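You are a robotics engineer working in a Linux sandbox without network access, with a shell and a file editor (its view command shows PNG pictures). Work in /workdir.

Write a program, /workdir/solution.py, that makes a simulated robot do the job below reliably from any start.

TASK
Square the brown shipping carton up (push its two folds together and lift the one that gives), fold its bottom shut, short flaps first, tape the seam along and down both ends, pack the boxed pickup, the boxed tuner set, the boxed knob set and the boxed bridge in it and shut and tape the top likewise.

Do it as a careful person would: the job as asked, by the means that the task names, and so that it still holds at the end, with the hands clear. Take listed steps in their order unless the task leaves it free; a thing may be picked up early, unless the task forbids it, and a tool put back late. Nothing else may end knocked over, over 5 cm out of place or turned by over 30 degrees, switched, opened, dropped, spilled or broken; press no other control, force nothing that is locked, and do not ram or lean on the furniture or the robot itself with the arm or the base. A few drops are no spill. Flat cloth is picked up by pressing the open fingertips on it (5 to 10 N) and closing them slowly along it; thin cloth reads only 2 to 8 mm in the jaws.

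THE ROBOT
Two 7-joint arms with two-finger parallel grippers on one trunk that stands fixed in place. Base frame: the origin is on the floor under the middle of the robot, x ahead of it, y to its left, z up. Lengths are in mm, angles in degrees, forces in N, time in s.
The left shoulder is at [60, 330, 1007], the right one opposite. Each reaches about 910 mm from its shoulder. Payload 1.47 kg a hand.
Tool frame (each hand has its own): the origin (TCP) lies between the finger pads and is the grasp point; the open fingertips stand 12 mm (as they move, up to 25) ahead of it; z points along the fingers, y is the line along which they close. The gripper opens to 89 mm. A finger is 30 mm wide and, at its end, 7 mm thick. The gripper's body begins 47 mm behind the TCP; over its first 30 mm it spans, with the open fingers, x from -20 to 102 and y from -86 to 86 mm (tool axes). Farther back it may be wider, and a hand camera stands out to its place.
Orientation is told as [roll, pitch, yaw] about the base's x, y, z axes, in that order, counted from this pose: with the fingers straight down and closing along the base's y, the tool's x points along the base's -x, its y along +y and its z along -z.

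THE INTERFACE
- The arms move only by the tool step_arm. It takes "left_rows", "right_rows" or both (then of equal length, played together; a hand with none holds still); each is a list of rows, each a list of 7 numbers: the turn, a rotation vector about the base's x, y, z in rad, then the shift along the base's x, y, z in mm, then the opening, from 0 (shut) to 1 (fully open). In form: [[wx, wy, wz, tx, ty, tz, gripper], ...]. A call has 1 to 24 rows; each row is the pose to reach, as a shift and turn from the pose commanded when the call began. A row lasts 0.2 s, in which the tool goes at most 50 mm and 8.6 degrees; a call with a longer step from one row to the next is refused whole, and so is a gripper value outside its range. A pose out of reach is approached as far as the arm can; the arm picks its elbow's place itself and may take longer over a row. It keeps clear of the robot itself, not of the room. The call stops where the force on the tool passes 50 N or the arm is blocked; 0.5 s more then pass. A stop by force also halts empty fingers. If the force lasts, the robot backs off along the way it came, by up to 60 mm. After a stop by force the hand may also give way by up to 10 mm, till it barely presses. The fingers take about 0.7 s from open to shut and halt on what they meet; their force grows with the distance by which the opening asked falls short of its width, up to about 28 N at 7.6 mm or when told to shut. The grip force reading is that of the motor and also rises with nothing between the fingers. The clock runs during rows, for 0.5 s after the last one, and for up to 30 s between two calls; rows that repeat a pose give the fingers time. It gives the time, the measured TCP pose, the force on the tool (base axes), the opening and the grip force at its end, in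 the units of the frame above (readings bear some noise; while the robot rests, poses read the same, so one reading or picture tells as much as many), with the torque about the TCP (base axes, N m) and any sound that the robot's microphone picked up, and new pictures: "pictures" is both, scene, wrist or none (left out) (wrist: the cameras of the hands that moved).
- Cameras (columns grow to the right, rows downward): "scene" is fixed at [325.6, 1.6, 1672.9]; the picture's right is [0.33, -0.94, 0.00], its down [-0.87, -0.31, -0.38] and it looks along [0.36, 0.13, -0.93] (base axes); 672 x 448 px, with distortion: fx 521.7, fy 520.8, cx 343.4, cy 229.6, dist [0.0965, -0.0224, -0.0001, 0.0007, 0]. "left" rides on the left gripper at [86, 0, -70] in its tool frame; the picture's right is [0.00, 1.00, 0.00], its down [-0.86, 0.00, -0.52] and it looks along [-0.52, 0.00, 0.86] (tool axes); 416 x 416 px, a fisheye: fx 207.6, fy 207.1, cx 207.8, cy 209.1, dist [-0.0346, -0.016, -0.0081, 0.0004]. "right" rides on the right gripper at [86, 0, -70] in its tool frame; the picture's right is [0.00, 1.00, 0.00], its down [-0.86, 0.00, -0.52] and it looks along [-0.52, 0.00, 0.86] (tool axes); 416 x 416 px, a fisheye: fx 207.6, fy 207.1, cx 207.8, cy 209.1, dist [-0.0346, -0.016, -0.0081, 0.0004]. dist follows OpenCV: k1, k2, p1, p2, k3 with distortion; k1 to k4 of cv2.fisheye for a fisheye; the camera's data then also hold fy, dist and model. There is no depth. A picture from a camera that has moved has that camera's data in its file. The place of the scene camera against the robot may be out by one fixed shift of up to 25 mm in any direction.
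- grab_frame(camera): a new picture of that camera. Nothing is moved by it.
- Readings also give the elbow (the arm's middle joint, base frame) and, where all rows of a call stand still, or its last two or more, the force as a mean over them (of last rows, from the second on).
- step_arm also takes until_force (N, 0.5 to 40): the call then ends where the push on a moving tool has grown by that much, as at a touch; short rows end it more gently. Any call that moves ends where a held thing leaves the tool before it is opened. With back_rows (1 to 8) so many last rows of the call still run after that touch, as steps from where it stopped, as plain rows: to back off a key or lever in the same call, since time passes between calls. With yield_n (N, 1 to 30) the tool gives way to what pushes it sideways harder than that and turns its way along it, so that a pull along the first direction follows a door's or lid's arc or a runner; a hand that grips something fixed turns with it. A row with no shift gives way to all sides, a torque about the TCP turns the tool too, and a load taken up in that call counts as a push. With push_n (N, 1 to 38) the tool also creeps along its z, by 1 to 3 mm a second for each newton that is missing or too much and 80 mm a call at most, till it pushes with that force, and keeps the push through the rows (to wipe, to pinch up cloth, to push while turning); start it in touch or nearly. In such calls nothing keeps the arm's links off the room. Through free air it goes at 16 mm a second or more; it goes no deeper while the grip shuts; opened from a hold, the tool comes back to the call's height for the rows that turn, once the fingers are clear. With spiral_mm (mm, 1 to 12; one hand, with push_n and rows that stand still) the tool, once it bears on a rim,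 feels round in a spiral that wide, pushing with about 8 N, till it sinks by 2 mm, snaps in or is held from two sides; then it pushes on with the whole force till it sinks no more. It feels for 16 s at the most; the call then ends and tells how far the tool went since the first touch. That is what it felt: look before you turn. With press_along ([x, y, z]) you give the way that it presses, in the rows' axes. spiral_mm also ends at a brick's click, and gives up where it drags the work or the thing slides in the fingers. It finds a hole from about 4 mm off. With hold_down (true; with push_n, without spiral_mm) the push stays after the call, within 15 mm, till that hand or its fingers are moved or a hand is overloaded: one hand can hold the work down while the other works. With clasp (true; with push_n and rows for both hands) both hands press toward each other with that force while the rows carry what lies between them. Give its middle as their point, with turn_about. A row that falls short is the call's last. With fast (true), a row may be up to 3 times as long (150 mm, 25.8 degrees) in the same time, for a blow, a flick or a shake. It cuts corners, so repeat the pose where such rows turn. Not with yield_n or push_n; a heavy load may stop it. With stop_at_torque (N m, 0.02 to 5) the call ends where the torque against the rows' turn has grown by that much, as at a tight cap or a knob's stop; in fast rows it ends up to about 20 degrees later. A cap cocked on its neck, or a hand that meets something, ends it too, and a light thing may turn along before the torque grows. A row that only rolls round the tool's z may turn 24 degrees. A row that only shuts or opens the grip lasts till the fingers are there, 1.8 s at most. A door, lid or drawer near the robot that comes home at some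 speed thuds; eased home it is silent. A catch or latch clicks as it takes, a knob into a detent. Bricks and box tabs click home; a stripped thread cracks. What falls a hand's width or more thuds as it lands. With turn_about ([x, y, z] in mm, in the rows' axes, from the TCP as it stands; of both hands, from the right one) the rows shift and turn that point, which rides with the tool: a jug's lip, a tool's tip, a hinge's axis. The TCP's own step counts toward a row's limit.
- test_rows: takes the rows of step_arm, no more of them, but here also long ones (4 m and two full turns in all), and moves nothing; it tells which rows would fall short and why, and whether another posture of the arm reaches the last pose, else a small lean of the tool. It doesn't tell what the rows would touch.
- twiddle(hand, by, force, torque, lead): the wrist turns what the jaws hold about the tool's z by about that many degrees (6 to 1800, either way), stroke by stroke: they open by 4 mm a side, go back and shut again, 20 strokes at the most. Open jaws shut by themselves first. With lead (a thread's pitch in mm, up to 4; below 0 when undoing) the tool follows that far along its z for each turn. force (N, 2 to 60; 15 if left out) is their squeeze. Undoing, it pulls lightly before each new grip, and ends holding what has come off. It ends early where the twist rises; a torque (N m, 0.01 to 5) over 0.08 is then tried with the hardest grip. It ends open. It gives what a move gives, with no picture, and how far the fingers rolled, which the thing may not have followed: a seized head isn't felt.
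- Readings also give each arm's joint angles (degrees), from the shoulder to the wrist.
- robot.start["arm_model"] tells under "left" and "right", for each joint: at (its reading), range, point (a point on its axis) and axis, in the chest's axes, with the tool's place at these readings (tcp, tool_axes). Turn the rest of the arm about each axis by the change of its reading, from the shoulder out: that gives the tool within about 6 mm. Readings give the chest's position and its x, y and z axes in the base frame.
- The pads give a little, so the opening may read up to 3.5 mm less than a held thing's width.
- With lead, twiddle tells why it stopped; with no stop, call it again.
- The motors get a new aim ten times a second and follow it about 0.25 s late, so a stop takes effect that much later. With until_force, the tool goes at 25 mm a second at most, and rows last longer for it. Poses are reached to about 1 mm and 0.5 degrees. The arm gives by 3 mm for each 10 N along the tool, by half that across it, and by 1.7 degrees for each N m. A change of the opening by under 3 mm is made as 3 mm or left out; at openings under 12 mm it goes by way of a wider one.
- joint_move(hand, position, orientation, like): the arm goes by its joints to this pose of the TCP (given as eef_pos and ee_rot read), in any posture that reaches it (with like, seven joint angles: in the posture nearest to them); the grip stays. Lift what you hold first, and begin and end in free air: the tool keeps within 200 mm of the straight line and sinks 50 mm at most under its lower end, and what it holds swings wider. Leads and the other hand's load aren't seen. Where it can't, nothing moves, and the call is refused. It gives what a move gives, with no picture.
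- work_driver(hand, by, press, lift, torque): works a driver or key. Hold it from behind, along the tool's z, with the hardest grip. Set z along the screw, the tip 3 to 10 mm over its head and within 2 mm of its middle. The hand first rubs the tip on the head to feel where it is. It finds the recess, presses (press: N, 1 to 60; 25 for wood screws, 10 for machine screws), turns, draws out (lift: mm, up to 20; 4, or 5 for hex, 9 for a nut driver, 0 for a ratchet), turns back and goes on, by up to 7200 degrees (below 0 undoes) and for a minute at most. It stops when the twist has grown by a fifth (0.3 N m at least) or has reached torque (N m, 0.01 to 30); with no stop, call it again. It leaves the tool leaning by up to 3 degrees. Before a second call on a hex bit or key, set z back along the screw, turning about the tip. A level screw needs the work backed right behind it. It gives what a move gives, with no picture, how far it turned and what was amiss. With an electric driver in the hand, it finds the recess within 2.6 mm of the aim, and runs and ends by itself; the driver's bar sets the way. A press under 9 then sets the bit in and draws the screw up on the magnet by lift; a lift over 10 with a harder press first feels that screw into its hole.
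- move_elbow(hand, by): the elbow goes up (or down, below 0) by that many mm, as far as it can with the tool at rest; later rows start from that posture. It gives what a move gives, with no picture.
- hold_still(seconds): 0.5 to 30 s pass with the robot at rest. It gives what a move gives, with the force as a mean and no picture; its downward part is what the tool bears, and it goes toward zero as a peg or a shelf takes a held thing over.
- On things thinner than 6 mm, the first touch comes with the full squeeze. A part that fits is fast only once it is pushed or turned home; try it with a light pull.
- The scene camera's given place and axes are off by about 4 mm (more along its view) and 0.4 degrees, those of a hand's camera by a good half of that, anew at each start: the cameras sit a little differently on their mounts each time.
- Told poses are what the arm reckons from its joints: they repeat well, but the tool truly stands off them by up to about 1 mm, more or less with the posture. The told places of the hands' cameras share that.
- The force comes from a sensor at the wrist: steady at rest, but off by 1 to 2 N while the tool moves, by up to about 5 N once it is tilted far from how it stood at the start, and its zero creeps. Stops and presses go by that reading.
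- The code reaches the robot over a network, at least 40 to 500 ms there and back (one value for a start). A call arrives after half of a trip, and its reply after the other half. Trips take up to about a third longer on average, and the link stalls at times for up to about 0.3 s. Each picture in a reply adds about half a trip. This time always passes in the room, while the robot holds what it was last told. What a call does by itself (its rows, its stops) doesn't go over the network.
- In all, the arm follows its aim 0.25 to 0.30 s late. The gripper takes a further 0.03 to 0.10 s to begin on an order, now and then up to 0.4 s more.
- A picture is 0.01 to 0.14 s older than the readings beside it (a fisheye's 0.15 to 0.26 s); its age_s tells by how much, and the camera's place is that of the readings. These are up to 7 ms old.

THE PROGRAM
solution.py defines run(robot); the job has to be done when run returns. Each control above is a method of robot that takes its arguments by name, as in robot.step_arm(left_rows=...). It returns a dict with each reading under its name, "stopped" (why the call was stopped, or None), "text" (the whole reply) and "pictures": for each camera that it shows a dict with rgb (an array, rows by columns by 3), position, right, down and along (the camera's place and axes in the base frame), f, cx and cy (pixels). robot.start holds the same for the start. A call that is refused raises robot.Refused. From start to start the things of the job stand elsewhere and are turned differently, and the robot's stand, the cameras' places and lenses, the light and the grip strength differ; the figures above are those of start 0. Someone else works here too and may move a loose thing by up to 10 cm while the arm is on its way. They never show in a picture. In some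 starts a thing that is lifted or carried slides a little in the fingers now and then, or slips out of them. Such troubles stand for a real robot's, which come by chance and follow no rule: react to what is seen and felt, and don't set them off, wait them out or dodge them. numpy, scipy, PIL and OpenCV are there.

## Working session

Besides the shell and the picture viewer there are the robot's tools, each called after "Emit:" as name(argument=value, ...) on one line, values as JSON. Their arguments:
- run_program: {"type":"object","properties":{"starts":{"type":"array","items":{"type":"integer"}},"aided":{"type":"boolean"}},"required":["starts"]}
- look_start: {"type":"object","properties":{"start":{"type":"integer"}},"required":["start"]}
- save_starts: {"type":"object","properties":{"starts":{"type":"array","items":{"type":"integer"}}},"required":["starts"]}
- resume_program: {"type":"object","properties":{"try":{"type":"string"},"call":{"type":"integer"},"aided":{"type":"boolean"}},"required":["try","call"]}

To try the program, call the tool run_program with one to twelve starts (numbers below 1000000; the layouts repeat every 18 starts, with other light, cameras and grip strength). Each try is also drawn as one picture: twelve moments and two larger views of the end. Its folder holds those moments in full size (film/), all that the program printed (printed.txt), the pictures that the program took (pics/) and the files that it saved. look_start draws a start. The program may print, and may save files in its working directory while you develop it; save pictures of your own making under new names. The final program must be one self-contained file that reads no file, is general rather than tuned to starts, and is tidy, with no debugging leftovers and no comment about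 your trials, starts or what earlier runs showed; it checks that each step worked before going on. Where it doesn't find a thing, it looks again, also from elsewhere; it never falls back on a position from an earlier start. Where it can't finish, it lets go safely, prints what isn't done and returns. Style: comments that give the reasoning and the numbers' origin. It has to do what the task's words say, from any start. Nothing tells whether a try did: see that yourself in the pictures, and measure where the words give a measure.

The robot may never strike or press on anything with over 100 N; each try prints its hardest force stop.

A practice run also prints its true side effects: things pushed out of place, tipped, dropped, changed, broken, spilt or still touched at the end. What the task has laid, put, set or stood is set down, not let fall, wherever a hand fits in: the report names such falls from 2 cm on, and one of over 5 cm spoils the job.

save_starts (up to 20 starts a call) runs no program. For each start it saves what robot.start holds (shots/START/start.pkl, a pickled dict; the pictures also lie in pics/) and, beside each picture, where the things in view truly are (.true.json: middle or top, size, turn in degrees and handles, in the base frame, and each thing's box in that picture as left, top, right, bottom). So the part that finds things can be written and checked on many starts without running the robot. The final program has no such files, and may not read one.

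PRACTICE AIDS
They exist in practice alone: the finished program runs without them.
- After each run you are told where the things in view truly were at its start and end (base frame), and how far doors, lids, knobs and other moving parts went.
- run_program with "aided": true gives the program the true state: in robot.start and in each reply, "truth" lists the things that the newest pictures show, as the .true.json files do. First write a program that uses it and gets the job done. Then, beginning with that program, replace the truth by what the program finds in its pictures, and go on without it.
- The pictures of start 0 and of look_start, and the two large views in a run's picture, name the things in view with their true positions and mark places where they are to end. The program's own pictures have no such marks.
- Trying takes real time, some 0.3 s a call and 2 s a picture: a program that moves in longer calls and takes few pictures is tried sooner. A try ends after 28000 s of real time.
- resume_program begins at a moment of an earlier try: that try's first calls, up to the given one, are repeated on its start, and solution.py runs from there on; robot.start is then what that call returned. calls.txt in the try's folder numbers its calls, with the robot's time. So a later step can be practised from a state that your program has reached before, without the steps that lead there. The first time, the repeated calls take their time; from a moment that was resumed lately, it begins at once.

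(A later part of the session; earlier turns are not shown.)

```bash
cd /workdir && cat src/p0_head.py
```

```text
"""Set up a shipping carton, tape its bottom, pack four boxes and tape its top.

Lengths are in mm, angles in degrees and forces in N, all in the base frame.
A carton's own axes are e (along the seam, away from the robot) and u (across
it, to the left). Sizes of the carton, the gun, the boxes and the hand were
measured on the things themselves; where they stand is always taken from
pictures.
"""
import itertools
import math
import re
from collections import namedtuple
from functools import partial

import cv2
import numpy as np
from scipy import ndimage
from scipy.spatial.transform import Rotation

X, Y, Z = np.eye(3)
HANDS = {'left': 1, 'right': -1}        # the side of the robot that each is on
OTHER = {'left': 'right', 'right': 'left'}
TABLE = 740.0

# The carton. Flaps hinge on the middle of the 3.5 mm board.
BOARD = 3.5
HALF_LONG, HALF_WIDE, HALF_HIGH = 108.75, 78.25, 50.5   # outside of the walls
LONG_HINGE, LONG_RISE, LONG_FLAP = 76.5, 51.0, 75.0
SHORT_HINGE, SHORT_RISE, SHORT_FLAP = 107.0, 47.0, 77.0
LID = LONG_RISE + BOARD / 2             # middle of the walls to a shut end
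ON_FLAPS = TABLE + LONG_RISE + LONG_FLAP    # height of that middle, bottom up
UPRIGHT = TABLE + LID                       # and standing on the taped bottom
FLOOR = TABLE + 7.5                         # two layers of flaps
FLAT_DEEP, FLAT_WIDE = 126.0, 180.0         # half sizes when it lies flat

# The boxes in the order of packing: size, and the end of the carton they go to.
# Two stacks of equal height (64 mm) leave the most room under the short flaps.
BOXES = {'pickup': ((90, 52, 36), -1), 'tuner set': ((100, 50, 34), 1),
         'knob set': ((75, 45, 30), 1), 'bridge': ((88, 48, 28), -1)}

# The gun, in the axes of the hand that holds it (x to its tip, y to the
# roller's side, z across it), from the grip just behind the roll.
GUN_HALF = 29.0
ROLLER, ROLLER_RADIUS = np.array([183.5, 33.5, 0.0]), 12.0
ROLL, ROLL_RADIUS = np.array([79.5, -26.5, 0.0]), 55.0
HUB = ROLL - 25.5 * Z                   # the middle of the roll's face that the camera sees
HANDLE_END, HANDLE_HALF = -112.0, 12.0


class Trouble(Exception):
    """A step didn't work; the message says what was seen or felt."""


class Dropped(Trouble):
    """A held thing left the fingers."""

    def __init__(self, message, where):
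        super().__init__(message)
        self.where = where


# ------------------------------------------------------------------ geometry

def sin(degrees):
    return math.sin(math.radians(degrees))


def cos(degrees):
    return math.cos(math.radians(degrees))


def wrap(degrees, period=360):
    return (degrees + period / 2) % period - period / 2


def bearing(v):
    return math.degrees(math.atan2(v[1], v[0]))


def norm(v):
    return float(np.linalg.norm(v))


def unit(v):
    return np.asarray(v, float) / norm(v)


def turn(axis, degrees):
    return Rotation.from_rotvec(unit(axis) * math.radians(degrees)).as_matrix()


def rotation_vector(R):
    return Rotation.from_matrix(R).as_rotvec()


def axes(z, x):
    """The orientation with this z axis and its x as near to `x` as can be."""
    z = unit(z)
    x = unit(x - z * (x @ z))
    return np.column_stack([x, np.cross(z, x), z])


class Place:
    """Where a thing stands on the table: its middle and its turn about z."""

    def __init__(self, x, y, z, yaw):
        self.c, self.yaw = np.array([x, y, z], float), float(yaw)
        self.e = np.array([cos(yaw), sin(yaw), 0.0])
        self.u = np.cross(Z, self.e)
        self.R = np.column_stack([self.e, self.u, Z])

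    def __repr__(self):
        return '(%.0f, %.0f) turned %.0f' % (*self.c[:2], self.yaw)

    def at(self, e=0.0, u=0.0, z=0.0):
        return self.c + self.R @ (e, u, z)

    def raised(self, z):
        return Place(*self.c[:2], z, self.yaw)

    def towards(self, other, share):
        return Place(*(self.c + share * (other.c - self.c)), self.yaw + share * (other.yaw - self.yaw))

    def off(self, other):
        """About how far its corners lie from those at the other place."""
        return norm((self.c - other.c)[:2]) + abs(wrap(self.yaw - other.yaw, 180))

    def corners(self, *half):
        return self.c + np.array(list(itertools.product(*((-h, h) for h in half)))) @ self.R.T

    def gap(self, points, *half):
        """Least distance of the points from a block here (below 0: inside)."""
        over = np.abs((points - self.c) @ self.R)[:, :len(half)] - half
        outside = np.linalg.norm(np.maximum(over, 0), axis=1)
        return float((outside + np.minimum(over.max(axis=1), 0)).min())


class Box(Place):
    """One of the boxes as it rests: its size along e, u and z, and whether its printed top is up."""

    def __init__(self, name, size, printed, place):
        super().__init__(*place.c, place.yaw)
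        self.name, self.size, self.printed = name, np.array(size, float), printed

    def at_place(self, place):
        return Box(self.name, self.size, self.printed, place)


# ------------------------------------------------------------------ the hand

Pose = namedtuple('Pose', 'p R grip', defaults=[None])     # grip None: as it is
JAWS = 89.0
PAD = 15.0      # half the width of a finger


def tip_length(grip):
    """The fingertips swing forward as the jaws close."""
    return float(np.interp(grip, [0, 0.35, 0.7, 1], [25, 24.5, 21.5, 12]))


def leaning(camera_side, lean=0.0, up=Z):
    """Fingers against `up`, the wrist leaning over to the camera's side."""
    side = unit(camera_side)
    return axes(-cos(lean) * up - sin(lean) * side, side)


def tips(point, R, grip, edge=0.0):
    """The fingers' ends at `point`; `edge` picks a place across their width."""
    return Pose(point - R @ (edge, 0, tip_length(grip)), R, grip)


def touching(point, normal, R, grip):
    """The foremost edge of the fingers on the plane through `point`."""
    ahead = PAD * abs(normal @ R[:, 0]) + (JAWS / 2 * grip + 7) * abs(normal @ R[:, 1])
    return tips(point + ahead * normal, R, grip)


def shifted(pose, by, grip=None):
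    return Pose(pose.p + by, pose.R, pose.grip if grip is None else grip)


def moved_with(pose, old, new):
    """A pose planned for a thing at `old`, for the same thing at `new`."""
    R = turn(Z, wrap(new.yaw - old.yaw, 180))
    return Pose(new.c + R @ (pose.p - old.c), R @ pose.R, pose.grip)


def hand_outline(pose):
    """Points on the outside of the hand and the wrist."""
    w = pose.grip * JAWS
    rings = [(15, w / 2 + 7, tip_length(pose.grip)), (15, w / 2 + 13, -15), (8, 52 + 0.42 * w, -50),
             (30, 54, -50), (34, 54, -105), (37, 54, -160), (42, 42, -205), (48, 48, -250)]
    points = [(i * x, j * y, z) for x, y, z in rings for i in (-1, 0, 1) for j in (-1, 0, 1)]
    camera = itertools.product((75, 110), (-13, 13), (-63, -97))
    plug = itertools.product((-58,), (-15, 15), (-80, -118))
    return pose.p + np.array([*points, *camera, *plug]) @ pose.R.T


def from_shoulder(hand, point):
    return point - (60, 330 * HANDS[hand], 1007)


def stretch(hand, pose):
    """Distance from the shoulder to the wrist; the straight arm makes 649.

    The wrist lies 247 behind the TCP and 76 to the side, which the arm turns
    to the shoulder (both from the arm's model).
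    """
    z = pose.R[:, 2]
    v = from_shoulder(hand, pose.p - 247 * z)
    return math.hypot(v @ z, norm(np.cross(v, z)) - 76)


def within_reach(hand, pose):
    """The pose, drawn towards the shoulder as far as the reach needs."""
    home = -unit(from_shoulder(hand, pose.p) * (1, 1, 0))
    while stretch(hand, pose) > 632:
        pose = shifted(pose, 5 * home)
    return pose


def posture(hand, pose):
    """The joint angles that give a pose with the elbow straight up.

    From the arm's model: upper arm and forearm are 297.7 and 351.2 long and
    cranked by 10.2 and 12.7 degrees. The side to which the wrist's offset points
    depends on the forearm's direction, so a few rounds are needed.
    """
    side, x, z = HANDS[hand], pose.R[:, 0], pose.R[:, 2]
    flange = from_shoulder(hand, pose.p - 247 * z)
    forearm = unit(flange) - 0.7 * Z
    for _ in range(4):
        offset = unit(forearm - z * (forearm @ z))
        wrist = flange - 76 * offset
        reach, out = min(max(norm(wrist), 60), 648), unit(wrist * (1, 1, 0))
        at_shoulder, at_wrist = (math.degrees(math.acos((a * a + reach ** 2 - b * b) / (2 * a * reach)))
                                 for a, b in ((297.7, 351.2), (351.2, 297.7)))
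        shoulder = bearing((wrist[2], wrist @ out)) - at_shoulder - 10.2
        elbow = at_shoulder + at_wrist + 22.9
        forearm = sin(shoulder + elbow) * out + cos(shoulder + elbow) * Z
    across = np.array([-out[1], out[0], 0])
    under = cos(shoulder + elbow) * out - sin(shoulder + elbow) * Z
    return [-side * bearing(out), shoulder, 0, elbow, -side * bearing((z @ under, z @ across)),
            math.degrees(math.acos(np.clip(forearm @ z, -1, 1))), side * bearing((x @ offset, pose.R[:, 1] @ offset))]


def strain(hand, pose):
    """Degrees by which a pose comes near the joints' limits or the wrist's singularity."""
    _, shoulder, _, elbow, roll, bend, spin = posture(hand, pose)
    return sum(max(0, over) for over in (-50 - shoulder, elbow - 168, abs(roll) - 155, 16 - bend, abs(spin) - 160,
                                         (stretch(hand, pose) - 610) / 2))


def twist(hand, pose):
    """The camera's side seen from the shoulder: the last joint's angle (limit 175)."""
    return wrap(bearing(pose.R[:, 0]) - bearing(from_shoulder(hand, pose.p)))


class Arms:
    """Turns lists of poses into rows, and keeps track of what was commanded."""

    def __init__(self, robot):
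        self.robot, self.now = robot, robot.start
        self.heard = ''
        self.holding = dict.fromkeys(HANDS)     # the name of what each hand holds,
        self.shut_to = dict.fromkeys(HANDS)     # and the width that it read
        self.clasping = False
        self.sent = {h: self.pose(h) for h in HANDS}
        self.aim = dict(self.sent)      # differs from `sent` only after a stop

    def pose(self, hand):
        turned = Rotation.from_euler('xyz', self.now[hand + '_ee_rot'], degrees=True).as_matrix()
        return Pose(np.array(self.now[hand + '_eef_pos'], float), turned @ np.diag([-1.0, 1.0, -1.0]),
                    min(1.0, self.width(hand) / JAWS))

    def force(self, hand):
        return np.array(self.now[hand + '_ft_force'], float)

    def width(self, hand):
        return self.now[hand + '_grip_width']

    def _call(self, control, **args):
        try:
            self.now = control(**args)
        except self.robot.Refused as refusal:
            raise Trouble('refused: %s' % refusal) from refusal

    def _rows(self, ways, mm, degrees):
        """Even steps along the ways; both hands reach each of their poses together."""
        last = {h: self.sent[h] for h in ways}
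        rows = []
        for i in range(max(map(len, ways.values()))):
            goal = {h: way[min(i, len(way) - 1)] for h, way in ways.items()}
            goal = {h: Pose(g.p, g.R, last[h].grip if g.grip is None else g.grip) for h, g in goal.items()}
            spin = {h: rotation_vector(goal[h].R @ last[h].R.T) for h in ways}
            count = max(1, *(math.ceil(max(norm(goal[h].p - last[h].p) / mm,
                                           math.degrees(norm(spin[h])) / degrees)) for h in ways))
            for share in np.arange(1, count + 1) / count:
                rows.append({h: Pose(last[h].p + share * (goal[h].p - last[h].p),
                                     Rotation.from_rotvec(share * spin[h]).as_matrix() @ last[h].R,
                                     goal[h].grip) for h in ways})
            last = goal
        return rows

    def _send(self, rows, until):
        args = {h + '_rows': [[*map(float, rotation_vector(row[h].R @ self.sent[h].R.T)),
                               *map(float, row[h].p - self.sent[h].p), float(row[h].grip)]
                              for row in rows] for h in rows[0]}
        if until:
            args['until_force'] = until
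        before = {h: self.pose(h) for h in HANDS}
        self._call(self.robot.step_arm, **args)
        self.heard += ' '.join(re.findall(r'heard:.*', self.now['text']))
        stopped = self.now['stopped']
        row = re.search(r'row (\d+)', stopped or '')
        done = min(int(row.group(1)), len(rows)) if row else len(rows)
        for h, pose in rows[done - 1].items():
            self.sent[h] = self.aim[h] = pose
        if stopped:
            # A stop sets the command of both hands to where they then were.
            for h in HANDS:
                there = self.pose(h) if h in rows[0] else before[h]
                self.sent[h] = Pose(there.p, there.R, self.sent[h].grip)
                if h in rows[0]:
                    self.aim[h] = self.sent[h]
        return stopped, done

    def move(self, mm=40, degrees=8, until=None, **ways):
        """Move the named hands through their poses, `mm` and `degrees` a row.

        With `until`, a push of that many N ends the move; tells if it did.
        """
        ways = {h: [way] if isinstance(way, Pose) else way for h, way in ways.items()}
        self.heard = ''
        rows = self._rows(ways, mm, degrees) if ways else []
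        while rows:
            stopped, done = self._send(rows[:24], until)
            self._check_held(stopped or '')
            if stopped:
                self._restore([h for h in HANDS if h not in ways])
                if until and 'as was asked' in stopped:
                    return True
                if 'left the tool' not in stopped:
                    raise Trouble(stopped)
                # That stop also comes when an empty hand just ends a push.
                rows = self._rows({h: [row[h] for row in rows[done - 1:]] for h in ways}, max(mm, 10), degrees)
            else:
                self._check_reached(ways)
                rows = rows[done:]
        return False

    def _restore(self, hands):
        """Give a hand that was bearing on something its push back after a stop."""
        for h in hands:
            if norm(self.aim[h].p - self.sent[h].p) > 1.5:
                self._send(self._rows({h: [self.aim[h]]}, 10, 4), None)

    def _check_held(self, stopped):
        for h, thing in self.holding.items():
            if thing and ('left the tool' in stopped and h + ' hand' in stopped or self.width(h) < self.shut_to[h] - 2.5):
                self.holding[h] = None
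                raise Dropped('the %s left the %s hand' % (thing, h), self.pose(h).p)

    def _check_reached(self, hands):
        for h in hands:
            pose = self.pose(h)
            # The arm gives by 0.6 mm for each N at the most.
            if norm(pose.p - self.sent[h].p) > 5 + 0.9 * norm(self.force(h)):
                self.sent[h] = self.aim[h] = Pose(pose.p, pose.R, self.sent[h].grip)
                raise Trouble('the %s hand fell short of its pose' % h)

    def both(self, way, **options):
        """Move both hands alike; `way` gives the poses for side 1 (left) or -1."""
        return self.move(**{h: way(side) for h, side in HANDS.items()}, **options)

    def grip(self, hand, grip):
        self.move(**{hand: shifted(self.aim[hand], 0, grip)})
        self.shut_to[hand] = self.width(hand)

    def swing(self, hand, goal):
        """The way to `goal` within reach, turning the wrist round the side that its joint allows."""
        start, way = self.aim[hand], []
        turned = twist(hand, goal) - twist(hand, start)
        count = math.ceil(max(abs(turned) / 31, norm(goal.p - start.p) / 155))
        for share in np.arange(1, count) / max(count, 1):
            p = start.p + share * (goal.p - start.p)
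            heading = twist(hand, start) + share * turned + bearing(from_shoulder(hand, p))
            z = start.R[:, 2] + share * (goal.R[:, 2] - start.R[:, 2])
            way.append(within_reach(hand, Pose(p, axes(z, turn(Z, heading) @ X), goal.grip)))
        return way + [goal]

    def elbow_up(self, hand):
        """Undo the drift of the posture, which rows alone let grow, at the pose held."""
        pose = self.aim[hand]
        if np.abs(np.subtract(self.now[hand + '_joint angles'], posture(hand, pose))).max() > 25:
            self.joint_move(hand, pose)

    def joint_move(self, hand, pose):
        angles = Rotation.from_matrix(pose.R @ np.diag([-1.0, 1.0, -1.0])).as_euler('xyz', degrees=True)
        self._call(self.robot.joint_move, hand=hand, position=pose.p.tolist(), orientation=angles.tolist(),
                   like=[float(a) for a in posture(hand, pose)])
        self.sent[hand] = self.aim[hand] = self.pose(hand)._replace(grip=self.sent[hand].grip)
```

```bash
cd /workdir && cat src/p1a_fit.py src/p1b_find.py
```

```text
# ------------------------------------------------------------------ pictures

class View:
    """A picture from a hand's fisheye camera.

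    `hidden` holds groups of points; what lies behind any group reads NaN.
    """

    def __init__(self, picture, hidden=(), shift=0.0, cast=0.0):
        self.at = np.array(picture['position'], float) + shift
        self.R = np.column_stack([picture[axis] for axis in ('right', 'down', 'along')])
        self.focal = np.array([picture['f'], picture['fy']])
        self.middle = np.array([picture['cx'], picture['cy']])
        self.dist = [*picture['dist'][::-1], 1.0]
        # Brightness, warmth and greenness. As logarithms, light and shade change only the first.
        red, green, blue = np.log(np.asarray(picture['rgb'], np.float32) + 10).transpose(2, 0, 1)
        self.colours = np.dstack([(red + green + blue) / 3, red - blue, green - (red + blue) / 2]) - np.float32(cast)
        self.layers = {}
        free = cv2.circle(np.zeros(red.shape, np.uint8), tuple(map(int, self.middle)), len(red) // 2, 1, -1)
        for points in hidden:
            cv2.fillConvexPoly(free, cv2.convexHull(self.pixels(points).astype(np.int32)), 0)
        self.hidden = cv2.erode(free, np.ones((5, 5), np.uint8)) == 0

    def pixels(self, points):
        local = (points - self.at) @ self.R
        off_axis = np.hypot(local[..., 0], local[..., 1]) + 1e-9
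        angle = np.minimum(np.arctan2(off_axis, local[..., 2]), 1.45)     # the lens's formula turns back beyond
        return local[..., :2] * (angle * np.polyval(self.dist, angle ** 2) / off_axis)[..., None] * self.focal + self.middle

    def read(self, pixels, blur=0.7):
        if blur not in self.layers:
            self.layers[blur] = cv2.GaussianBlur(self.colours, (0, 0), blur)
            self.layers[blur][self.hidden] = np.nan
        table = np.ascontiguousarray(pixels, np.float32).reshape(len(pixels), -1, 2)
        colours = cv2.remap(self.layers[blur], table, None, cv2.INTER_LINEAR, borderValue=(np.nan,) * 3)
        return colours.reshape(*pixels.shape[:-1], 3)

    def colour(self, points):
        return self.read(self.pixels(points))

    def contrast(self, strokes, step):
        """How clear an edge lies under each stroke (three points in a line), from 0 to 1.

        The picture is blurred to about `step` mm. Differences are averaged along a
        stroke with their sign, so that an edge counts and clutter cancels.
        """
        size = step * self.focal[0] / norm(strokes.reshape(-1, 3).mean(axis=0) - self.at)
        blur = 3.0 if size > 5 else 1.5 if size > 2.2 else 0.7
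        pixels = self.pixels(strokes)
        along = pixels[..., 2:, :] - pixels[..., :1, :]
        across = along[..., ::-1] * (1, -1) * (blur + 0.6) / (np.linalg.norm(along, axis=-1, keepdims=True) + 1e-6)
        change = (self.read(pixels + across, blur) - self.read(pixels - across, blur)).mean(axis=-2)
        strength = np.linalg.norm(change * (1, 1.5, 2.5), axis=-1)
        return strength / (strength + 0.3)

    def sees(self, strokes, panels=()):
        """Which strokes are in the picture and not behind a panel (a corner and two sides)."""
        shape, strokes = strokes.shape[:-2], strokes.reshape(-1, 3, 3)
        points = strokes[:, 1]
        seen = np.isfinite(self.colour(strokes)).all(axis=(1, 2))
        for corner, a, b in panels:
            start, way = (np.linalg.solve(np.column_stack([a, b, unit(np.cross(a, b))]), v.T)
                          for v in ((points - corner), (self.at - points)))
            share = -start[2] / (way[2] + 1e-9)
            hit = start[:2] + share * way[:2]
            seen &= ~((np.abs(start[2]) > 2.5) & (share > 0) & (share < 1) & (np.abs(hit - 0.5) < 0.49).all(axis=0))
        return seen.reshape(shape)


def hand_parts(pose):
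    """Points on the parts of a hand that its own camera sees."""
    w = pose.grip * JAWS / 2
    blocks = [((-30, -56, -100), (30, 56, -48))]
    for side in (1, -1):
        blocks += [((-15, side * w, -20), (15, side * (w + 11), tip_length(pose.grip))),
                   ((-10, side * w, -60), (10, side * (38 + w), -22))]
    return [pose.p + np.array(list(itertools.product(*np.linspace(*block, 5).T))) @ pose.R.T for block in blocks]


def line(a, b, length=18):
    """Strokes along a straight edge."""
    count = max(1, round(norm(np.subtract(b, a)) / length))
    return np.linspace(a, b, 6 * count + 1)[1::2].reshape(count, 3, 3)


def circle(middle, radius, count=16):
    """Strokes round a circle in the x-y plane."""
    angles = np.linspace(0, 2 * math.pi, 3 * count, endpoint=False)
    return (middle + radius * np.column_stack([np.cos(angles), np.sin(angles), 0 * angles])).reshape(count, 3, 3)


def borders(panels, length=18):
    return np.vstack([line(*ends, length) for corner, a, b in panels
                      for ends in ((corner, corner + a), (corner, corner + b),
                                   (corner + a, corner + a + b), (corner + b, corner + a + b))])


def faces(size):
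    """The panels of a block round the origin."""
    sides = np.diag(np.array(size, float))
    return [(-sides.sum(axis=0) / 2 + far * sides[k], sides[k - 1], sides[k - 2]) for k in range(3) for far in (0, 1)]


def placed(panels, origin, R):
    return [(origin + R @ corner, R @ a, R @ b) for corner, a, b in panels]


def carried(strokes, frame, changes):
    """Strokes given in a frame (origin, axes), for each of several shifts and turns in its own axes."""
    turns = frame[1] @ Rotation.from_rotvec(np.radians(changes[:, 3:6])).as_matrix()
    moved = (strokes.reshape(-1, 3) @ turns.transpose(0, 2, 1)).reshape(-1, *strokes.shape)
    return moved + (frame[0] + changes[:, :3] @ frame[1].T)[:, None, None]


def fit(views, strokes, frame, reach, panels=(), step=4.0):
    """The frame near `frame` in which the model's strokes lie best on edges, and how well (0 to 1).

    `reach` bounds the three shifts and the three turns. All of it is searched in
    steps of `step` mm; then the steps are halved round the best few, down to 0.3 mm.
    """
    origin, R = frame[:2]
    seen = [(view, strokes[view.sees(origin + strokes @ R.T, placed(panels, origin, R))]) for view in views]
    seen = [(view, own) for view, own in seen if len(own)]
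    count = sum(len(own) for _, own in seen)
    if count < 6:
        return Pose(origin, R), 0.0
    arm = np.sqrt((strokes ** 2).sum(axis=2).mean())
    steps = step * np.repeat([1, math.degrees(1 / arm)], 3) * (np.array(reach) > 0)
    changes = np.array(list(itertools.product(*(s * np.arange(-round(r / s), round(r / s) + 1) if r else [0]
                                                for r, s in zip(reach, steps)))), float)
    neighbours = np.array(list(itertools.product(*((-1, 0, 1) if r else (0,) for r in reach))))
    while True:
        # A stroke that moves out of sight counts as much as one on no edge at all.
        scores = np.concatenate([sum(np.nan_to_num(view.contrast(carried(own, frame, part), step), nan=0.15).sum(axis=1)
                                     for view, own in seen) / count
                                 for part in np.array_split(changes, len(changes) // 1000 + 1)])
        best = changes[np.argsort(-scores)[:16 if step > 2 else 4]]
        if step < 0.45:
            turned = Rotation.from_rotvec(np.radians(best[0, 3:])).as_matrix()
            return Pose(origin + R @ best[0, :3], R @ turned), float(scores.max())
        step, steps = step / 2, steps / 2
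        changes = np.unique((best[:, None] + neighbours * steps).reshape(-1, 6).round(6), axis=0)


def fit_place(views, strokes, place, far, turned, panels=(), step=4.0):
    """As `fit`, for a thing that stands on the table."""
    pose, score = fit(views, strokes, (place.c, place.R), (far, far, 0, 0, 0, turned), panels, step)
    return Place(*pose.p, place.yaw + wrap(bearing(pose.R[:, 0]) - place.yaw)), score


def ramp(values, low, high):
    return np.clip((values - low) / (high - low), 0, 1)


class Plan:
    """What views show of an area (its corners) on the level z, as if seen from straight above."""
    CELL = 3.0

    def __init__(self, views, area, z):
        self.points = self.grid(*area) + z * Z
        colours = np.array([view.colour(self.points) for view in views])
        # Where views overlap, the one that sees the plane most finely counts most.
        weights = np.array([((view.at[2] - z) / np.linalg.norm(self.points - view.at, axis=2) ** 3) ** 2
                            for view in views])[..., None] * np.isfinite(colours)
        self.colours = np.nansum(colours * weights, axis=0) / np.where(weights.any(axis=0), weights.sum(axis=0), np.nan)
        self.bright, self.warm, self.green = np.moveaxis(self.colours, -1, 0)

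    def grid(self, low, high):
        xs, ys = (np.arange(a, b + 1, self.CELL) for a, b in zip(low, high))
        return np.stack(np.broadcast_arrays(xs[:, None], ys, 0), axis=2)

    def match(self, terms, radius, yaws, count=1):
        """The best few (place, score) for a shape.

        `terms(e, u)` lists (layer, region, weight): the layer's mean over that region
        of the shape counts so much. What no view shows counts as 0.
        """
        scores, half = [], self.CELL * math.ceil(radius / self.CELL)
        for yaw in yaws:
            e, u, _ = np.moveaxis(self.grid((-half, -half), (half, half)) @ turn(Z, yaw), -1, 0)
            scores.append(sum(cv2.filter2D(np.float32(np.nan_to_num(layer)), -1, np.float32(weight * region / region.sum()),
                                           borderType=cv2.BORDER_CONSTANT) for layer, region, weight in terms(e, u)))
        best, turned = np.max(scores, axis=0), np.argmax(scores, axis=0)
        peaks = sorted(zip(*np.nonzero(best == ndimage.maximum_filter(best, 7))), key=lambda cell: -best[cell])
        return [(Place(*self.points[cell], yaws[turned[cell]]), float(best[cell])) for cell in peaks[:count]]

    def match_block(self, layer, long, wide, yaws, count=1):
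        """As `match`, for a rectangle at whose outline a layer steps from 1 down to 0."""
        def terms(e, u):
            out = np.maximum(np.abs(e) - long / 2, np.abs(u) - wide / 2)
            return [(layer - 0.5, np.abs(out + 8 * s) < 8, s) for s in (1, -1)]
        return self.match(terms, math.hypot(long, wide) / 2 + 24, yaws, count)


# ------------------------------------------------------------------ finding things

REACHED = (180, -560), (1000, 480)      # corners of the area that the arms reach, with a margin
MAT_DEEP, MAT_WIDE = 225.0, 325.0       # half sizes
FLAPS = {'far': X, 'near': -X, 'left': Y, 'right': -Y}      # the way out through each flap's wall
# How far the upper flaps stand bent in: at first, with the short ones creased, with all creased, and taped.
OPEN, HALF_FOLDED, FOLDED, SHUT = (dict(zip(FLAPS, (short, short, long, long)))
                                   for short, long in ((0, 0), (60, 0), (88, 48), (90, 90)))
TAPE_HALF = 24.0


def around(place, radius):
    return place.c[:2] - radius, place.c[:2] + radius


def best_of(fits, least):
    """The thing of the best (thing, score), or None if that score is under `least`."""
    thing, score = max(fits, key=lambda found: found[1], default=(None, 0))
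    return thing if score > least else None


def mat_colour(view):
    """The grey mat shows a camera's colour cast: it is the coolest of the large areas before the robot."""
    colours = Plan([view], ((380, -250), (780, 200)), TABLE).colours.reshape(-1, 3)
    colours = colours[np.isfinite(colours[:, 0])]
    return np.median(colours[np.abs(colours[:, 1] - np.percentile(colours[:, 1], 20)) < 0.1], axis=0)


def find_mat(views):
    plan = Plan(views, REACHED, TABLE)
    return best_of(plan.match_block(ramp(-plan.warm, -0.28, -0.12), 2 * MAT_DEEP, 2 * MAT_WIDE, [0]), 0.15)


def find_leaflet(views, mat):
    """The middle of the line where the white leaflet stands behind the mat."""
    plan = Plan(views, ((mat.c[0] + 100, mat.c[1] - 400), (mat.c[0] + 550, mat.c[1] + 450)), TABLE)
    white = ramp(plan.bright - plan.warm, 0.15, 0.4)
    return best_of(plan.match(lambda e, u: [(white, (np.abs(u) < 200) & (np.abs(e - 12 * s) < 12), s) for s in (1, -1)],
                              205, range(-20, 21, 2)), 0.4)


def flat_strokes():
    """The upper layer of the flat carton, its short panel towards +u: outline and slots.

    The long panel lies level, 12 mm up; the short one slopes down from it to 7.
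    """
    def at(e, u):
        return e, u, float(np.interp(u, [30, FLAT_WIDE], [12, 7]))

    edges = [(at(-50, u), at(50, u)) for u in (-FLAT_WIDE, FLAT_WIDE)]
    for s in (1, -1):
        for reach, near, far in ((FLAT_DEEP, -176, 27), (FLAT_DEEP - 2, 32, 176)):
            corners = [at(s * 51, near), at(s * reach, near), at(s * reach, far), at(s * 51, far)]
            edges += zip(corners, corners[1:])
    return np.vstack([line(*edge) for edge in edges])


def find_flat(views, area, last=None):
    """The flat carton, with u towards its short upper panel."""
    plan = Plan(views, area, TABLE + 10)
    blocks = plan.match_block(ramp(plan.warm, 0.12, 0.28), 2 * FLAT_DEEP, 2 * FLAT_WIDE, range(-90, 90, 4), 2)
    guesses = [Place(*rough.c[:2], TABLE, wrap(rough.yaw + half)) for rough, _ in blocks for half in (0, 180)]
    return best_of((fit_place(views, flat_strokes(), guess, 12, 4) for guess in guesses + [last] if guess), 0.36)


def flap_panel(name, angle, up=1):
    """A flap of the standing carton, bent in by `angle`; `up` is -1 for those underneath."""
    out = FLAPS[name]
    hinge, rise, long, half = ((SHORT_HINGE, SHORT_RISE, SHORT_FLAP, 72) if out[0]
                               else (LONG_HINGE, LONG_RISE, LONG_FLAP, 102))
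    along = half * np.cross(Z, out)
    return hinge * out + up * rise * Z - along, 2 * along, long * (up * cos(angle) * Z - sin(angle) * out)


def carton_panels(carton, angles):
    """Walls and flaps of the standing carton, with the upper flaps at these angles."""
    walls = faces(2 * np.array([HALF_LONG, HALF_WIDE, HALF_HIGH + 1]))[:4]
    under = [flap_panel(name, 0, -1) for name in FLAPS if carton.c[2] > UPRIGHT + 1]
    return walls + under + [flap_panel(name, angle) for name, angle in angles.items()]


def find_carton(views, last, states):
    """(place, state) of the standing carton, its flaps being about as in one of these states.

    Shifted along a wall, half of the edges still match. So it is not only sought
    near its last place but also, more coarsely, as far as someone may have moved it.
    """
    fits = []
    for state in states:
        panels = carton_panels(last, state)
        rough, _ = fit_place(views, borders(panels, 45), last, 110, 16, panels, step=9)
        for guess in (last, rough) if rough.off(last) > 10 else (last,):
            place, score = fit_place(views, borders(panels), guess, 16, 6, panels)
            fits.append(((place, state), score))
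    return best_of(fits, 0.28)


def flap_angle(views, carton, angles, name):
    """How far a flap is bent in: where every view shows its free edges, and board within them."""
    others = placed(carton_panels(carton, {k: a for k, a in angles.items() if k != name}), carton.c, carton.R)
    tried = np.arange(-16, 100, 2)
    panels = placed([flap_panel(name, angle) for angle in tried], carton.c, carton.R)
    edges = np.array([np.vstack([line(c + up, c + up + along, 12), line(c + 0.3 * up, c + up, 10),
                                 line(c + along + 0.3 * up, c + along + up, 10)]) for c, along, up in panels])
    face = np.array([np.vstack([line(c + k * up, c + k * up + along, 12) for k in (0.6, 0.85)]) for c, along, up in panels])
    scores = 1.0
    for view in views:
        bright, warm, _ = np.moveaxis(view.colour(face[:, :, 1]), -1, 0)
        scores *= np.where(view.sees(edges, others), view.contrast(edges, 1.5), 0.3).mean(axis=1)
        scores *= np.where(view.sees(face, others), ramp(warm, 0.1, 0.25) * ramp(bright, -1.5, -1.2), 1).mean(axis=1)
    # Edges behind the carton can line up by chance, so a surprise has to be clearly better.
    return int(tried[np.argmax(np.nan_to_num(scores) ** (1 / len(views)) + 0.06 * (np.abs(tried - angles[name]) < 15))])


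def tape_shows(views, start, end, across):
    """Whether both edges of a strip of tape run all the way from `start` to `end`, within 10 mm."""
    edges = np.array([[line(start, end, 16) + (off + s * TAPE_HALF) * across for s in (1, -1)] for off in range(-10, 11)])
    # Glare or a finger may spoil one view or one edge, but hardly all at the same place.
    contrasts = np.nan_to_num([view.contrast(edges, 1.5) for view in views])
    return contrasts[:, contrasts.mean(axis=(0, 2, 3)).argmax()].max(axis=(0, 1)).min() > 0.25


def gun_strokes():
    """The lying gun (u is the roll's side): rim of the roll, ring round its red hub, roller and handle."""
    return np.vstack([roll_strokes(16) + HUB * (1, -1, -1), circle(ROLLER * (1, -1, 0) + 27 * Z, ROLLER_RADIUS, 6),
                      *(line((HANDLE_END + 6, u, 8), (18, u, 8), 10) for u in (-HANDLE_HALF, HANDLE_HALF))])


def roll_strokes(count):
    return np.vstack([circle(np.zeros(3), radius, count) for radius in (36, 38, ROLL_RADIUS - 0.5)])


def find_gun(views, area, last=None):
    plan = Plan(views, area, TABLE + 48)
    red = ramp(-plan.green, 0.08, 0.2)

    def terms(e, u):
        hub = np.hypot(e - ROLL[0], u + ROLL[1])
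        handle = np.maximum(np.abs(e + 47) - 65, np.abs(u) - HANDLE_HALF)
        return [(red, (hub < 35) | (handle < 0), 1), (red, (np.abs(hub - 46) < 7) | (np.abs(handle - 12) < 6), -1)]

    guesses = [rough.raised(TABLE + GUN_HALF) for rough, _ in plan.match(terms, 150, range(-180, 180, 5))]
    return best_of((fit_place(views, gun_strokes(), guess, 9, 6, step=3) for guess in guesses + [last] if guess), 0.58)


def box_strokes(size, printed):
    """A box's edges and, on its printed top, the white stripe and the round logo."""
    long, wide, high = size
    strokes = [borders(faces(size)[:4], 12)]
    if printed:
        strokes += [line((-long / 2, wide / 4, high / 2), (long / 2, wide / 4, high / 2), 12),
                    circle((0.32 * wide - long / 2, -wide / 8, high / 2), wide / 4, 10)]
    return np.vstack(strokes)


def ink(colours, name):
    """1 where colours (against the mat's) are those of this box, -1 where they are another's."""
    bright, warm, green = np.moveaxis(colours, -1, 0)
    inks = {'pickup': ramp(-warm, 0.2, 0.4), 'tuner set': ramp(-green, 0.08, 0.2),
            'knob set': ramp(green - 0.3 * np.abs(warm), 0.06, 0.16)}
    black = ramp(-bright, 0, 0.3) * ramp(-warm, -0.3, -0.1)        # shadows are dark too, but warm
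    own, others = inks.pop(name, black), np.max([*inks.values()], axis=0)
    return own * (1 - others) - others


def fit_box(views, rough, far, turned):
    """(box, score) near a rough guess. Edges count most, since glare can wash the colour out."""
    place, score = fit_place(views, box_strokes(rough.size, rough.printed), rough, far, turned, faces(rough.size), 2.5)
    long, wide, high = rough.size
    top = np.array([place.at(e * long, u * wide, high / 2) for e in np.linspace(-0.15, 0.4, 8) for u in (-0.3, -0.15, 0, 0.15)])
    dyed = np.nan_to_num([ink(view.colour(top), rough.name) for view in views]).mean(axis=1)
    return rough.at_place(place), score + 0.1 * dyed[np.abs(dyed).argmax()]


def find_box(views, area, name, last=None, tumbled=False):
    """A box that lies with its printed top up or, if it may have tumbled, on any long face."""
    long, wide, high = BOXES[name][0]

    def terms(e, u):
        top = (np.abs(e) < long / 2) & (np.abs(u) < wide / 2)
        logo = np.hypot(e - 0.32 * wide + long / 2, u + wide / 8) < wide / 4
        return [(light, top & (u > wide / 4), 0.3), (light, logo, 0.3),
                (ink(plan.colours, name) - 0.6 * light, top & (u < wide / 4) & ~logo, 1)]

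    plan = Plan(views, area, TABLE + high)
    light = np.tanh((plan.bright - ndimage.gaussian_filter(np.nan_to_num(plan.bright), 5)) / 0.25)
    guesses = [Box(name, (long, wide, high), True, place.raised(TABLE + high / 2))
               for place, _ in plan.match(terms, 57, range(-180, 180, 12), 5)]
    for size in ((long, wide, high), (long, high, wide)) if tumbled else ():
        plan = Plan(views, area, TABLE + size[2])
        guesses += [Box(name, size, False, place.raised(TABLE + size[2] / 2))
                    for place, _ in plan.match_block(ink(plan.colours, name), *size[:2], range(0, 180, 12), 3)]
    return best_of((fit_box(views, guess, 10, 12) for guess in guesses + [last] if guess), 0.55)


def hand_strokes():
    """The open fingers' outline and the double rim of the gripper's body, in the tool frame."""
    edges = []
    for s in (1, -1):
        edges += [line((-12.9, s * 44.4, -20), (-12.9, s * 44.4, 6), 7), line((-10, s * 44.4, 10.1), (10, s * 44.4, 10.1), 7),
                  line((14, s * 46, 12.3), (14, s * 50, 12.3)), line((14, s * 53.2, 7), (14, s * 54.5, -12), 7)]
        edges += [line((33, 0, z), (33, s * 30, z - 0.7), 15) for z in (-50.1, -51.5)]
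    return np.vstack(edges)


class Eyes:
    """The two hand cameras. They come much closer to the work than the scene camera does."""

    def __init__(self, robot, arms):
        self.robot, self.arms = robot, arms
        self.mount = dict.fromkeys(HANDS, np.zeros(3))      # a camera's true place against its told one, in the tool frame
        self.cast = dict.fromkeys(HANDS, 0.0)

    def picture(self, hand):
        reply = self.robot.grab_frame(camera=hand)
        self.arms.now = {**self.arms.now, **reply}
        return reply['pictures'][hand]

    def view(self, hand, hide=(), picture=None):
        picture = picture or self.picture(hand)
        own = self.arms.pose(hand)
        hidden = [*hand_parts(own), hand_outline(self.arms.pose(OTHER[hand])), *hide]
        return View(picture, hidden, own.R @ self.mount[hand], self.cast[hand])

    def views(self, hide=()):
        return [self.view(hand, hide) for hand in HANDS]

    def calibrate(self, hand):
        """Each camera sits a few mm off its told place; where its own open fingers appear shows by how much."""
        picture = self.picture(hand)
        pose = self.arms.pose(hand)
        seen, score = fit([View(picture)], hand_strokes(), pose, (9, 9, 9, 0, 0, 0), step=1.5)
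        if score < 0.5:
            raise Trouble('the %s camera does not show its fingers' % hand)
        self.mount[hand], self.cast[hand] = (pose.p - seen.p) @ pose.R, 0.0
        self.cast[hand] = mat_colour(self.view(hand, picture=picture))

    def gun_seat(self, last):
        """The gun's pose in the right tool frame, from its roll just under the camera, or None.

        It slides along its handle and swings about the pads far more easily than it shifts
        across them, and the picture hardly tells a swing from that shift; so the shift is sought last.
        """
        picture = self.picture('right')
        hand = self.arms.pose('right')
        views = [View(picture, hand_parts(hand), hand.R @ self.mount['right'])]
        seat = (hand.p + hand.R @ last.p, hand.R @ last.R)
        rough = best_of((fit(views, roll_strokes(24) + HUB, (seat[0] + slid * seat[1][:, 0], seat[1]), (9, 2, 0, 0, 14, 0), step=2)
                         for slid in (0, -15, 15, 30, 45, 60)), 0.42)
        if not rough:
            return None
        hub, _ = fit(views, roll_strokes(24), (rough.p + rough.R @ HUB, rough.R), (1, 1, 1, 0, 1, 0), step=1)
        return Pose((hub.p - hub.R @ HUB - hand.p) @ hand.R, hand.R.T @ hub.R)
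```

```bash
cd /workdir && cat src/p2_plan.py
```

```text
# ------------------------------------------------------------------ planning

def block_outline(place, long, wide):
    """Points round a block's footprint."""
    steps = np.linspace(-0.5, 0.5, 7)
    return np.array([place.at(a * long, b * wide) for a in steps for b in steps if 0.5 in (abs(a), abs(b))])


def gun_outline(gun):
    """Points round the gun as it lies: handle, roll and head (u is the roll's side)."""
    handle = [(e, u) for e in np.linspace(HANDLE_END, 20, 8) for u in (-HANDLE_HALF, HANDLE_HALF)]
    roll = [(ROLL[0] + ROLL_RADIUS * cos(a), -ROLL[1] + ROLL_RADIUS * sin(a)) for a in range(0, 360, 20)]
    head = [(140, 15), (175, 0), (195, -33), (183, -46), (140, -25)]
    return np.array([gun.at(e, u) for e, u in handle + roll + head])


def packing_pose(carton):
    """The most that packing asks of an arm: a box above the flaps at the far end."""
    return entry_pose(stack_pose(carton, *BOXES['tuner set'], FLOOR, 14), FLOOR)


def cheapest(places, quick, slow):
    """The place with the least sum of two costs; the slow one is only worked out where it can matter."""
    best, least = None, math.inf
    for cost, place in sorted(((quick(place), place) for place in places), key=lambda pair: pair[0]):
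        if cost >= least:
            break
        cost += slow(place)
        if cost < least:
            best, least = place, cost
    return best


class Bench:
    """What stands on the table, as last seen."""

    def __init__(self, mat, leaflet):
        # The table ends 25 mm before the mat and 20 to its right; to its left lie loose guitar parts.
        self.front, self.left = mat.c[0] - MAT_DEEP, mat.c[1] + MAT_WIDE
        self.area = (self.front - 25, mat.c[1] - MAT_WIDE - 20), (leaflet.c[0] + 30, self.left + 170)
        self.leaflet = leaflet
        self.gun, self.boxes = None, dict.fromkeys(BOXES)       # the boxes that are still to be packed

    def before_leaflet(self, points):
        """The room between points and the leaflet, which leans back."""
        return np.min((self.leaflet.c - points) @ (self.leaflet.e - 0.2 * Z))

    def box_outlines(self, but=None):
        return [block_outline(box, *box.size[:2]) for name, box in self.boxes.items() if name != but]

    def squaring_place(self, flat, mirror, goal):
        """The nearest place where the fingers have room at both folds."""
        outlines = [gun_outline(self.gun), *self.box_outlines()]

        def crowding(place):
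            corners = block_outline(place, 2 * HALF_HIGH, 2 * FLAT_WIDE + 80)
            total = 0.02 * place.off(flat) + 4 * (place.off(flat) > 1)
            total += max(0, 3 - flat.towards(place, 0.5).gap(outlines[0], FLAT_DEEP, FLAT_WIDE))
            for outline in outlines:
                # A finger stands 8 mm off its fold and is 30 wide; the pair spans 90.
                room = min(place.gap(outline, FLAT_DEEP, FLAT_WIDE), place.gap(outline, 45, FLAT_WIDE + 40))
                total += float(np.interp(room, [-200, 3, 6, 20], [410, 6, 2, 0]))
            total += max(0, self.front + 20 - corners[:, 0].min())      # flaps may overhang, walls not
            total += 0.3 * max(0, corners[:, 1].max() - self.left - 100)
            return total + 0.5 * max(0, abs(place.yaw + 5) - 15)

        def awkwardness(place):
            total = sum(strain(hand, beside_fold(place, side, 120)) for hand, side in HANDS.items())
            total += self.tightness(tips(place.at(0, -65 * mirror, 20), leaning(-mirror * place.u, 32), 0.7, -PAD))
            return 0.3 * (total + pitches(*(lying_place(place, mirror), goal)[::mirror])[0])

        return cheapest((Place(flat.c[0] + dx, flat.c[1] + dy, TABLE, flat.yaw + turned)
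                         for dx in range(-120, 41, 10) for dy in range(-90, 91, 10)
                         for turned in (0, -20, -10, -5, 5, 10, 20)), crowding, awkwardness)

    def standing_places(self, z):
        places = (Place(x, y, z, yaw) for x in range(360, 601, 10) for y in range(-160, 201, 10)
                  for yaw in (-18, -12, -6, 0))
        return [place for place in places if place.c[0] > self.front + 90 and place.c[1] < self.left]

    def taping_place(self, z, now=None):
        """Where the gun reaches both ends of the carton; it stays where it is `now` if that will do."""
        gun, boxes = gun_outline(self.gun), self.box_outlines()

        def crowding(place):
            total = max(0, 95 - place.gap(gun, HALF_LONG, HALF_WIDE))
            for box in boxes:
                gap = place.gap(box, HALF_LONG, HALF_WIDE)
                total += max(0, 30 - gap) + 0.05 * max(0, 75 - gap)
            total += max(0, self.front + HALF_LONG - place.c[0]) + max(0, 255 - self.before_leaflet(place.raised(TABLE).c))
            total += max(0, place.c[1] + 60 - self.left) - 4 * (place is now)
            return total + 0.01 * abs(place.c[1] - 30) + 0.01 * abs(place.c[0] - 500) + 0.1 * abs(place.yaw + 6)

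        def awkwardness(place):
            rollers = ((HALF_LONG + 25, LID + 12, FAR_PITCH), (-HALF_LONG - 12, LID + 12, NEAR_PITCH),
                       (-HALF_LONG - 12, LID - 50, NEAR_PITCH), (-HALF_LONG - 32, LID + 50, 55))
            total = sum(strain('right', gun_pose(place.at(e, 0, up), place.e, pitch)) for e, up, pitch in rollers) / 2
            total += strain('left', holding_pose(place, 50))
            if self.boxes:
                cost, back, _ = pitches(place, place)
                total += cost + self.tightness(*map(clasp(place.raised(UPRIGHT + 20), back, HALF_WIDE + 25), (1, -1)))
                total += sum(strain(hand, packing_pose(place)) for hand in HANDS)
            return 0.3 * total

        return cheapest(self.standing_places(z) + ([now] if now else []), crowding, awkwardness)

    def packing_place(self, name, carton):
        """Where to slide the carton so that a box can be fetched, or None."""
        gun, boxes = gun_outline(self.gun), np.vstack(self.box_outlines())
        box = self.boxes[name].c[None]

        def cost(place):
            return 0.2 * place.off(carton) - min(230, place.gap(box, HALF_LONG, HALF_WIDE))

        free = (place for place in sorted(self.standing_places(UPRIGHT), key=cost)
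                if place.gap(gun, HALF_LONG, HALF_WIDE) > 50
                and min(carton.towards(place, k / 5).gap(boxes, HALF_LONG, HALF_WIDE) for k in range(1, 6)) > 8)
        return next((place for place in itertools.islice(free, 0, 200, 20) if self.way_to(name, place)), None)

    def way_to(self, name, carton):
        """(hand, pose, None) to grasp a box, (hand, pose, last pose) to slide it first, or None."""
        grasp = self.pick(self.boxes[name], carton)
        if grasp and grasp[0] > 4:
            return (*grasp[1:], None)
        return self.pull(name, carton)

    def hand_room(self, pose, carton=None, but=None):
        """How far the hand stays from all but the box that it goes for."""
        points = hand_outline(pose)
        gaps = [Place(*self.gun.at(42, -14), self.gun.yaw).gap(points, 154, 31, GUN_HALF),
                Place(*self.gun.at(ROLL[0], -ROLL[1]), self.gun.yaw).gap(points, 52, 55, GUN_HALF),
                self.before_leaflet(points)]
        gaps += [box.gap(points, *box.size / 2) for name, box in self.boxes.items() if name != but]
        if carton:
            gaps.append(carton.raised(TABLE).gap(points, HALF_LONG + 3, HALF_WIDE + 3, LID + LONG_RISE + LONG_FLAP))
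        return min(gaps)

    def tightness(self, *poses):
        """A cost for poses of a hand that have less than 15 mm of room."""
        return sum(2 * max(0, 15 - self.hand_room(pose)) for pose in poses)

    def pick(self, box, carton):
        """(room, hand, pose) of the best grasp across the box, or None.

        The hand may lean by 12 degrees at most: more, and the higher finger
        misses the box's side, or the box hangs askew in the carton.
        """
        long, wide, high = box.size
        best = None
        for hand, side, lean in itertools.product(HANDS, (1, -1), (0, 6, 12)):
            home = -unit(from_shoulder(hand, box.c) * (1, 1, 0))
            R = turn(np.cross(Z, home), lean) @ leaning(side * box.e)
            pose = tips(box.at(side * (HAND_BACK - long / 2), 0, high / 2 - GRIP_DEPTH), R, wide / JAWS)
            pose = Pose(pose.p, R, (wide + 20) / JAWS)
            if stretch(hand, pose) < 634 and abs(twist(hand, pose)) < 165 and stretch(hand, packing_pose(carton)) < 638:
                room = self.hand_room(pose, carton, box.name)
                merit = min(room, 20) - 0.3 * lean - 0.005 * stretch(hand, pose)
                if best is None or merit > best[0]:
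                    best = merit, room, hand, pose
        return best and best[1:]

    def pull(self, name, carton):
        """(hand, first pose, last pose) to slide a box to where it can be grasped, or None."""
        box = self.boxes[name]
        long, wide, high = box.size
        others = np.vstack([gun_outline(self.gun), block_outline(carton, 2 * HALF_LONG, 2 * HALF_WIDE),
                            *self.box_outlines(but=name)])
        goals = []
        for far, way in itertools.product(range(30, 211, 30), range(0, 360, 20)):
            goal = Place(*(box.c + far * (turn(Z, way) @ X)), box.yaw)
            tight = min(box.towards(goal, share).gap(others, long / 2, wide / 2) for share in (0.25, 0.5, 0.75, 1))
            inside = self.front + 50 < goal.c[0] and goal.c[1] < max(box.c[1], self.left + 40)
            grasp = inside and self.pick(box.at_place(goal), carton)
            if grasp and grasp[0] > 6:
                goals.append((0.1 * far - min(grasp[0], 20) + 2 * max(0, 6 - tight), goal))
        for _, goal in sorted(goals, key=lambda g: g[0])[:12]:
            ways = []
            for hand, lean, heading in itertools.product(HANDS, (0, 15, 25, 35, 45), range(-135, 136, 45)):
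                home = -unit(from_shoulder(hand, box.c) * (1, 1, 0))
                R = turn(np.cross(Z, home), lean) @ leaning(turn(Z, heading) @ -home)
                poses = [touching(place.at(z=high / 2), Z, R, 0.0) for place in (box, goal)]
                if max(stretch(hand, pose) for pose in poses) < 632:
                    room = min(self.hand_room(pose, carton, name) for pose in poses)
                    ways.append((min(room, 25) - 0.2 * lean - 0.02 * abs(heading), room, hand, poses))
            if ways:
                _, room, hand, poses = max(ways, key=lambda w: w[0])
                if room > 5:
                    return (hand, *poses)
        return None


def find_bench(views):
    mat = find_mat(views)
    # Without the leaflet in sight, nothing is planned far beyond the mat.
    return mat and Bench(mat, find_leaflet(views, mat) or Place(*mat.at(MAT_DEEP + 50), 0))
```

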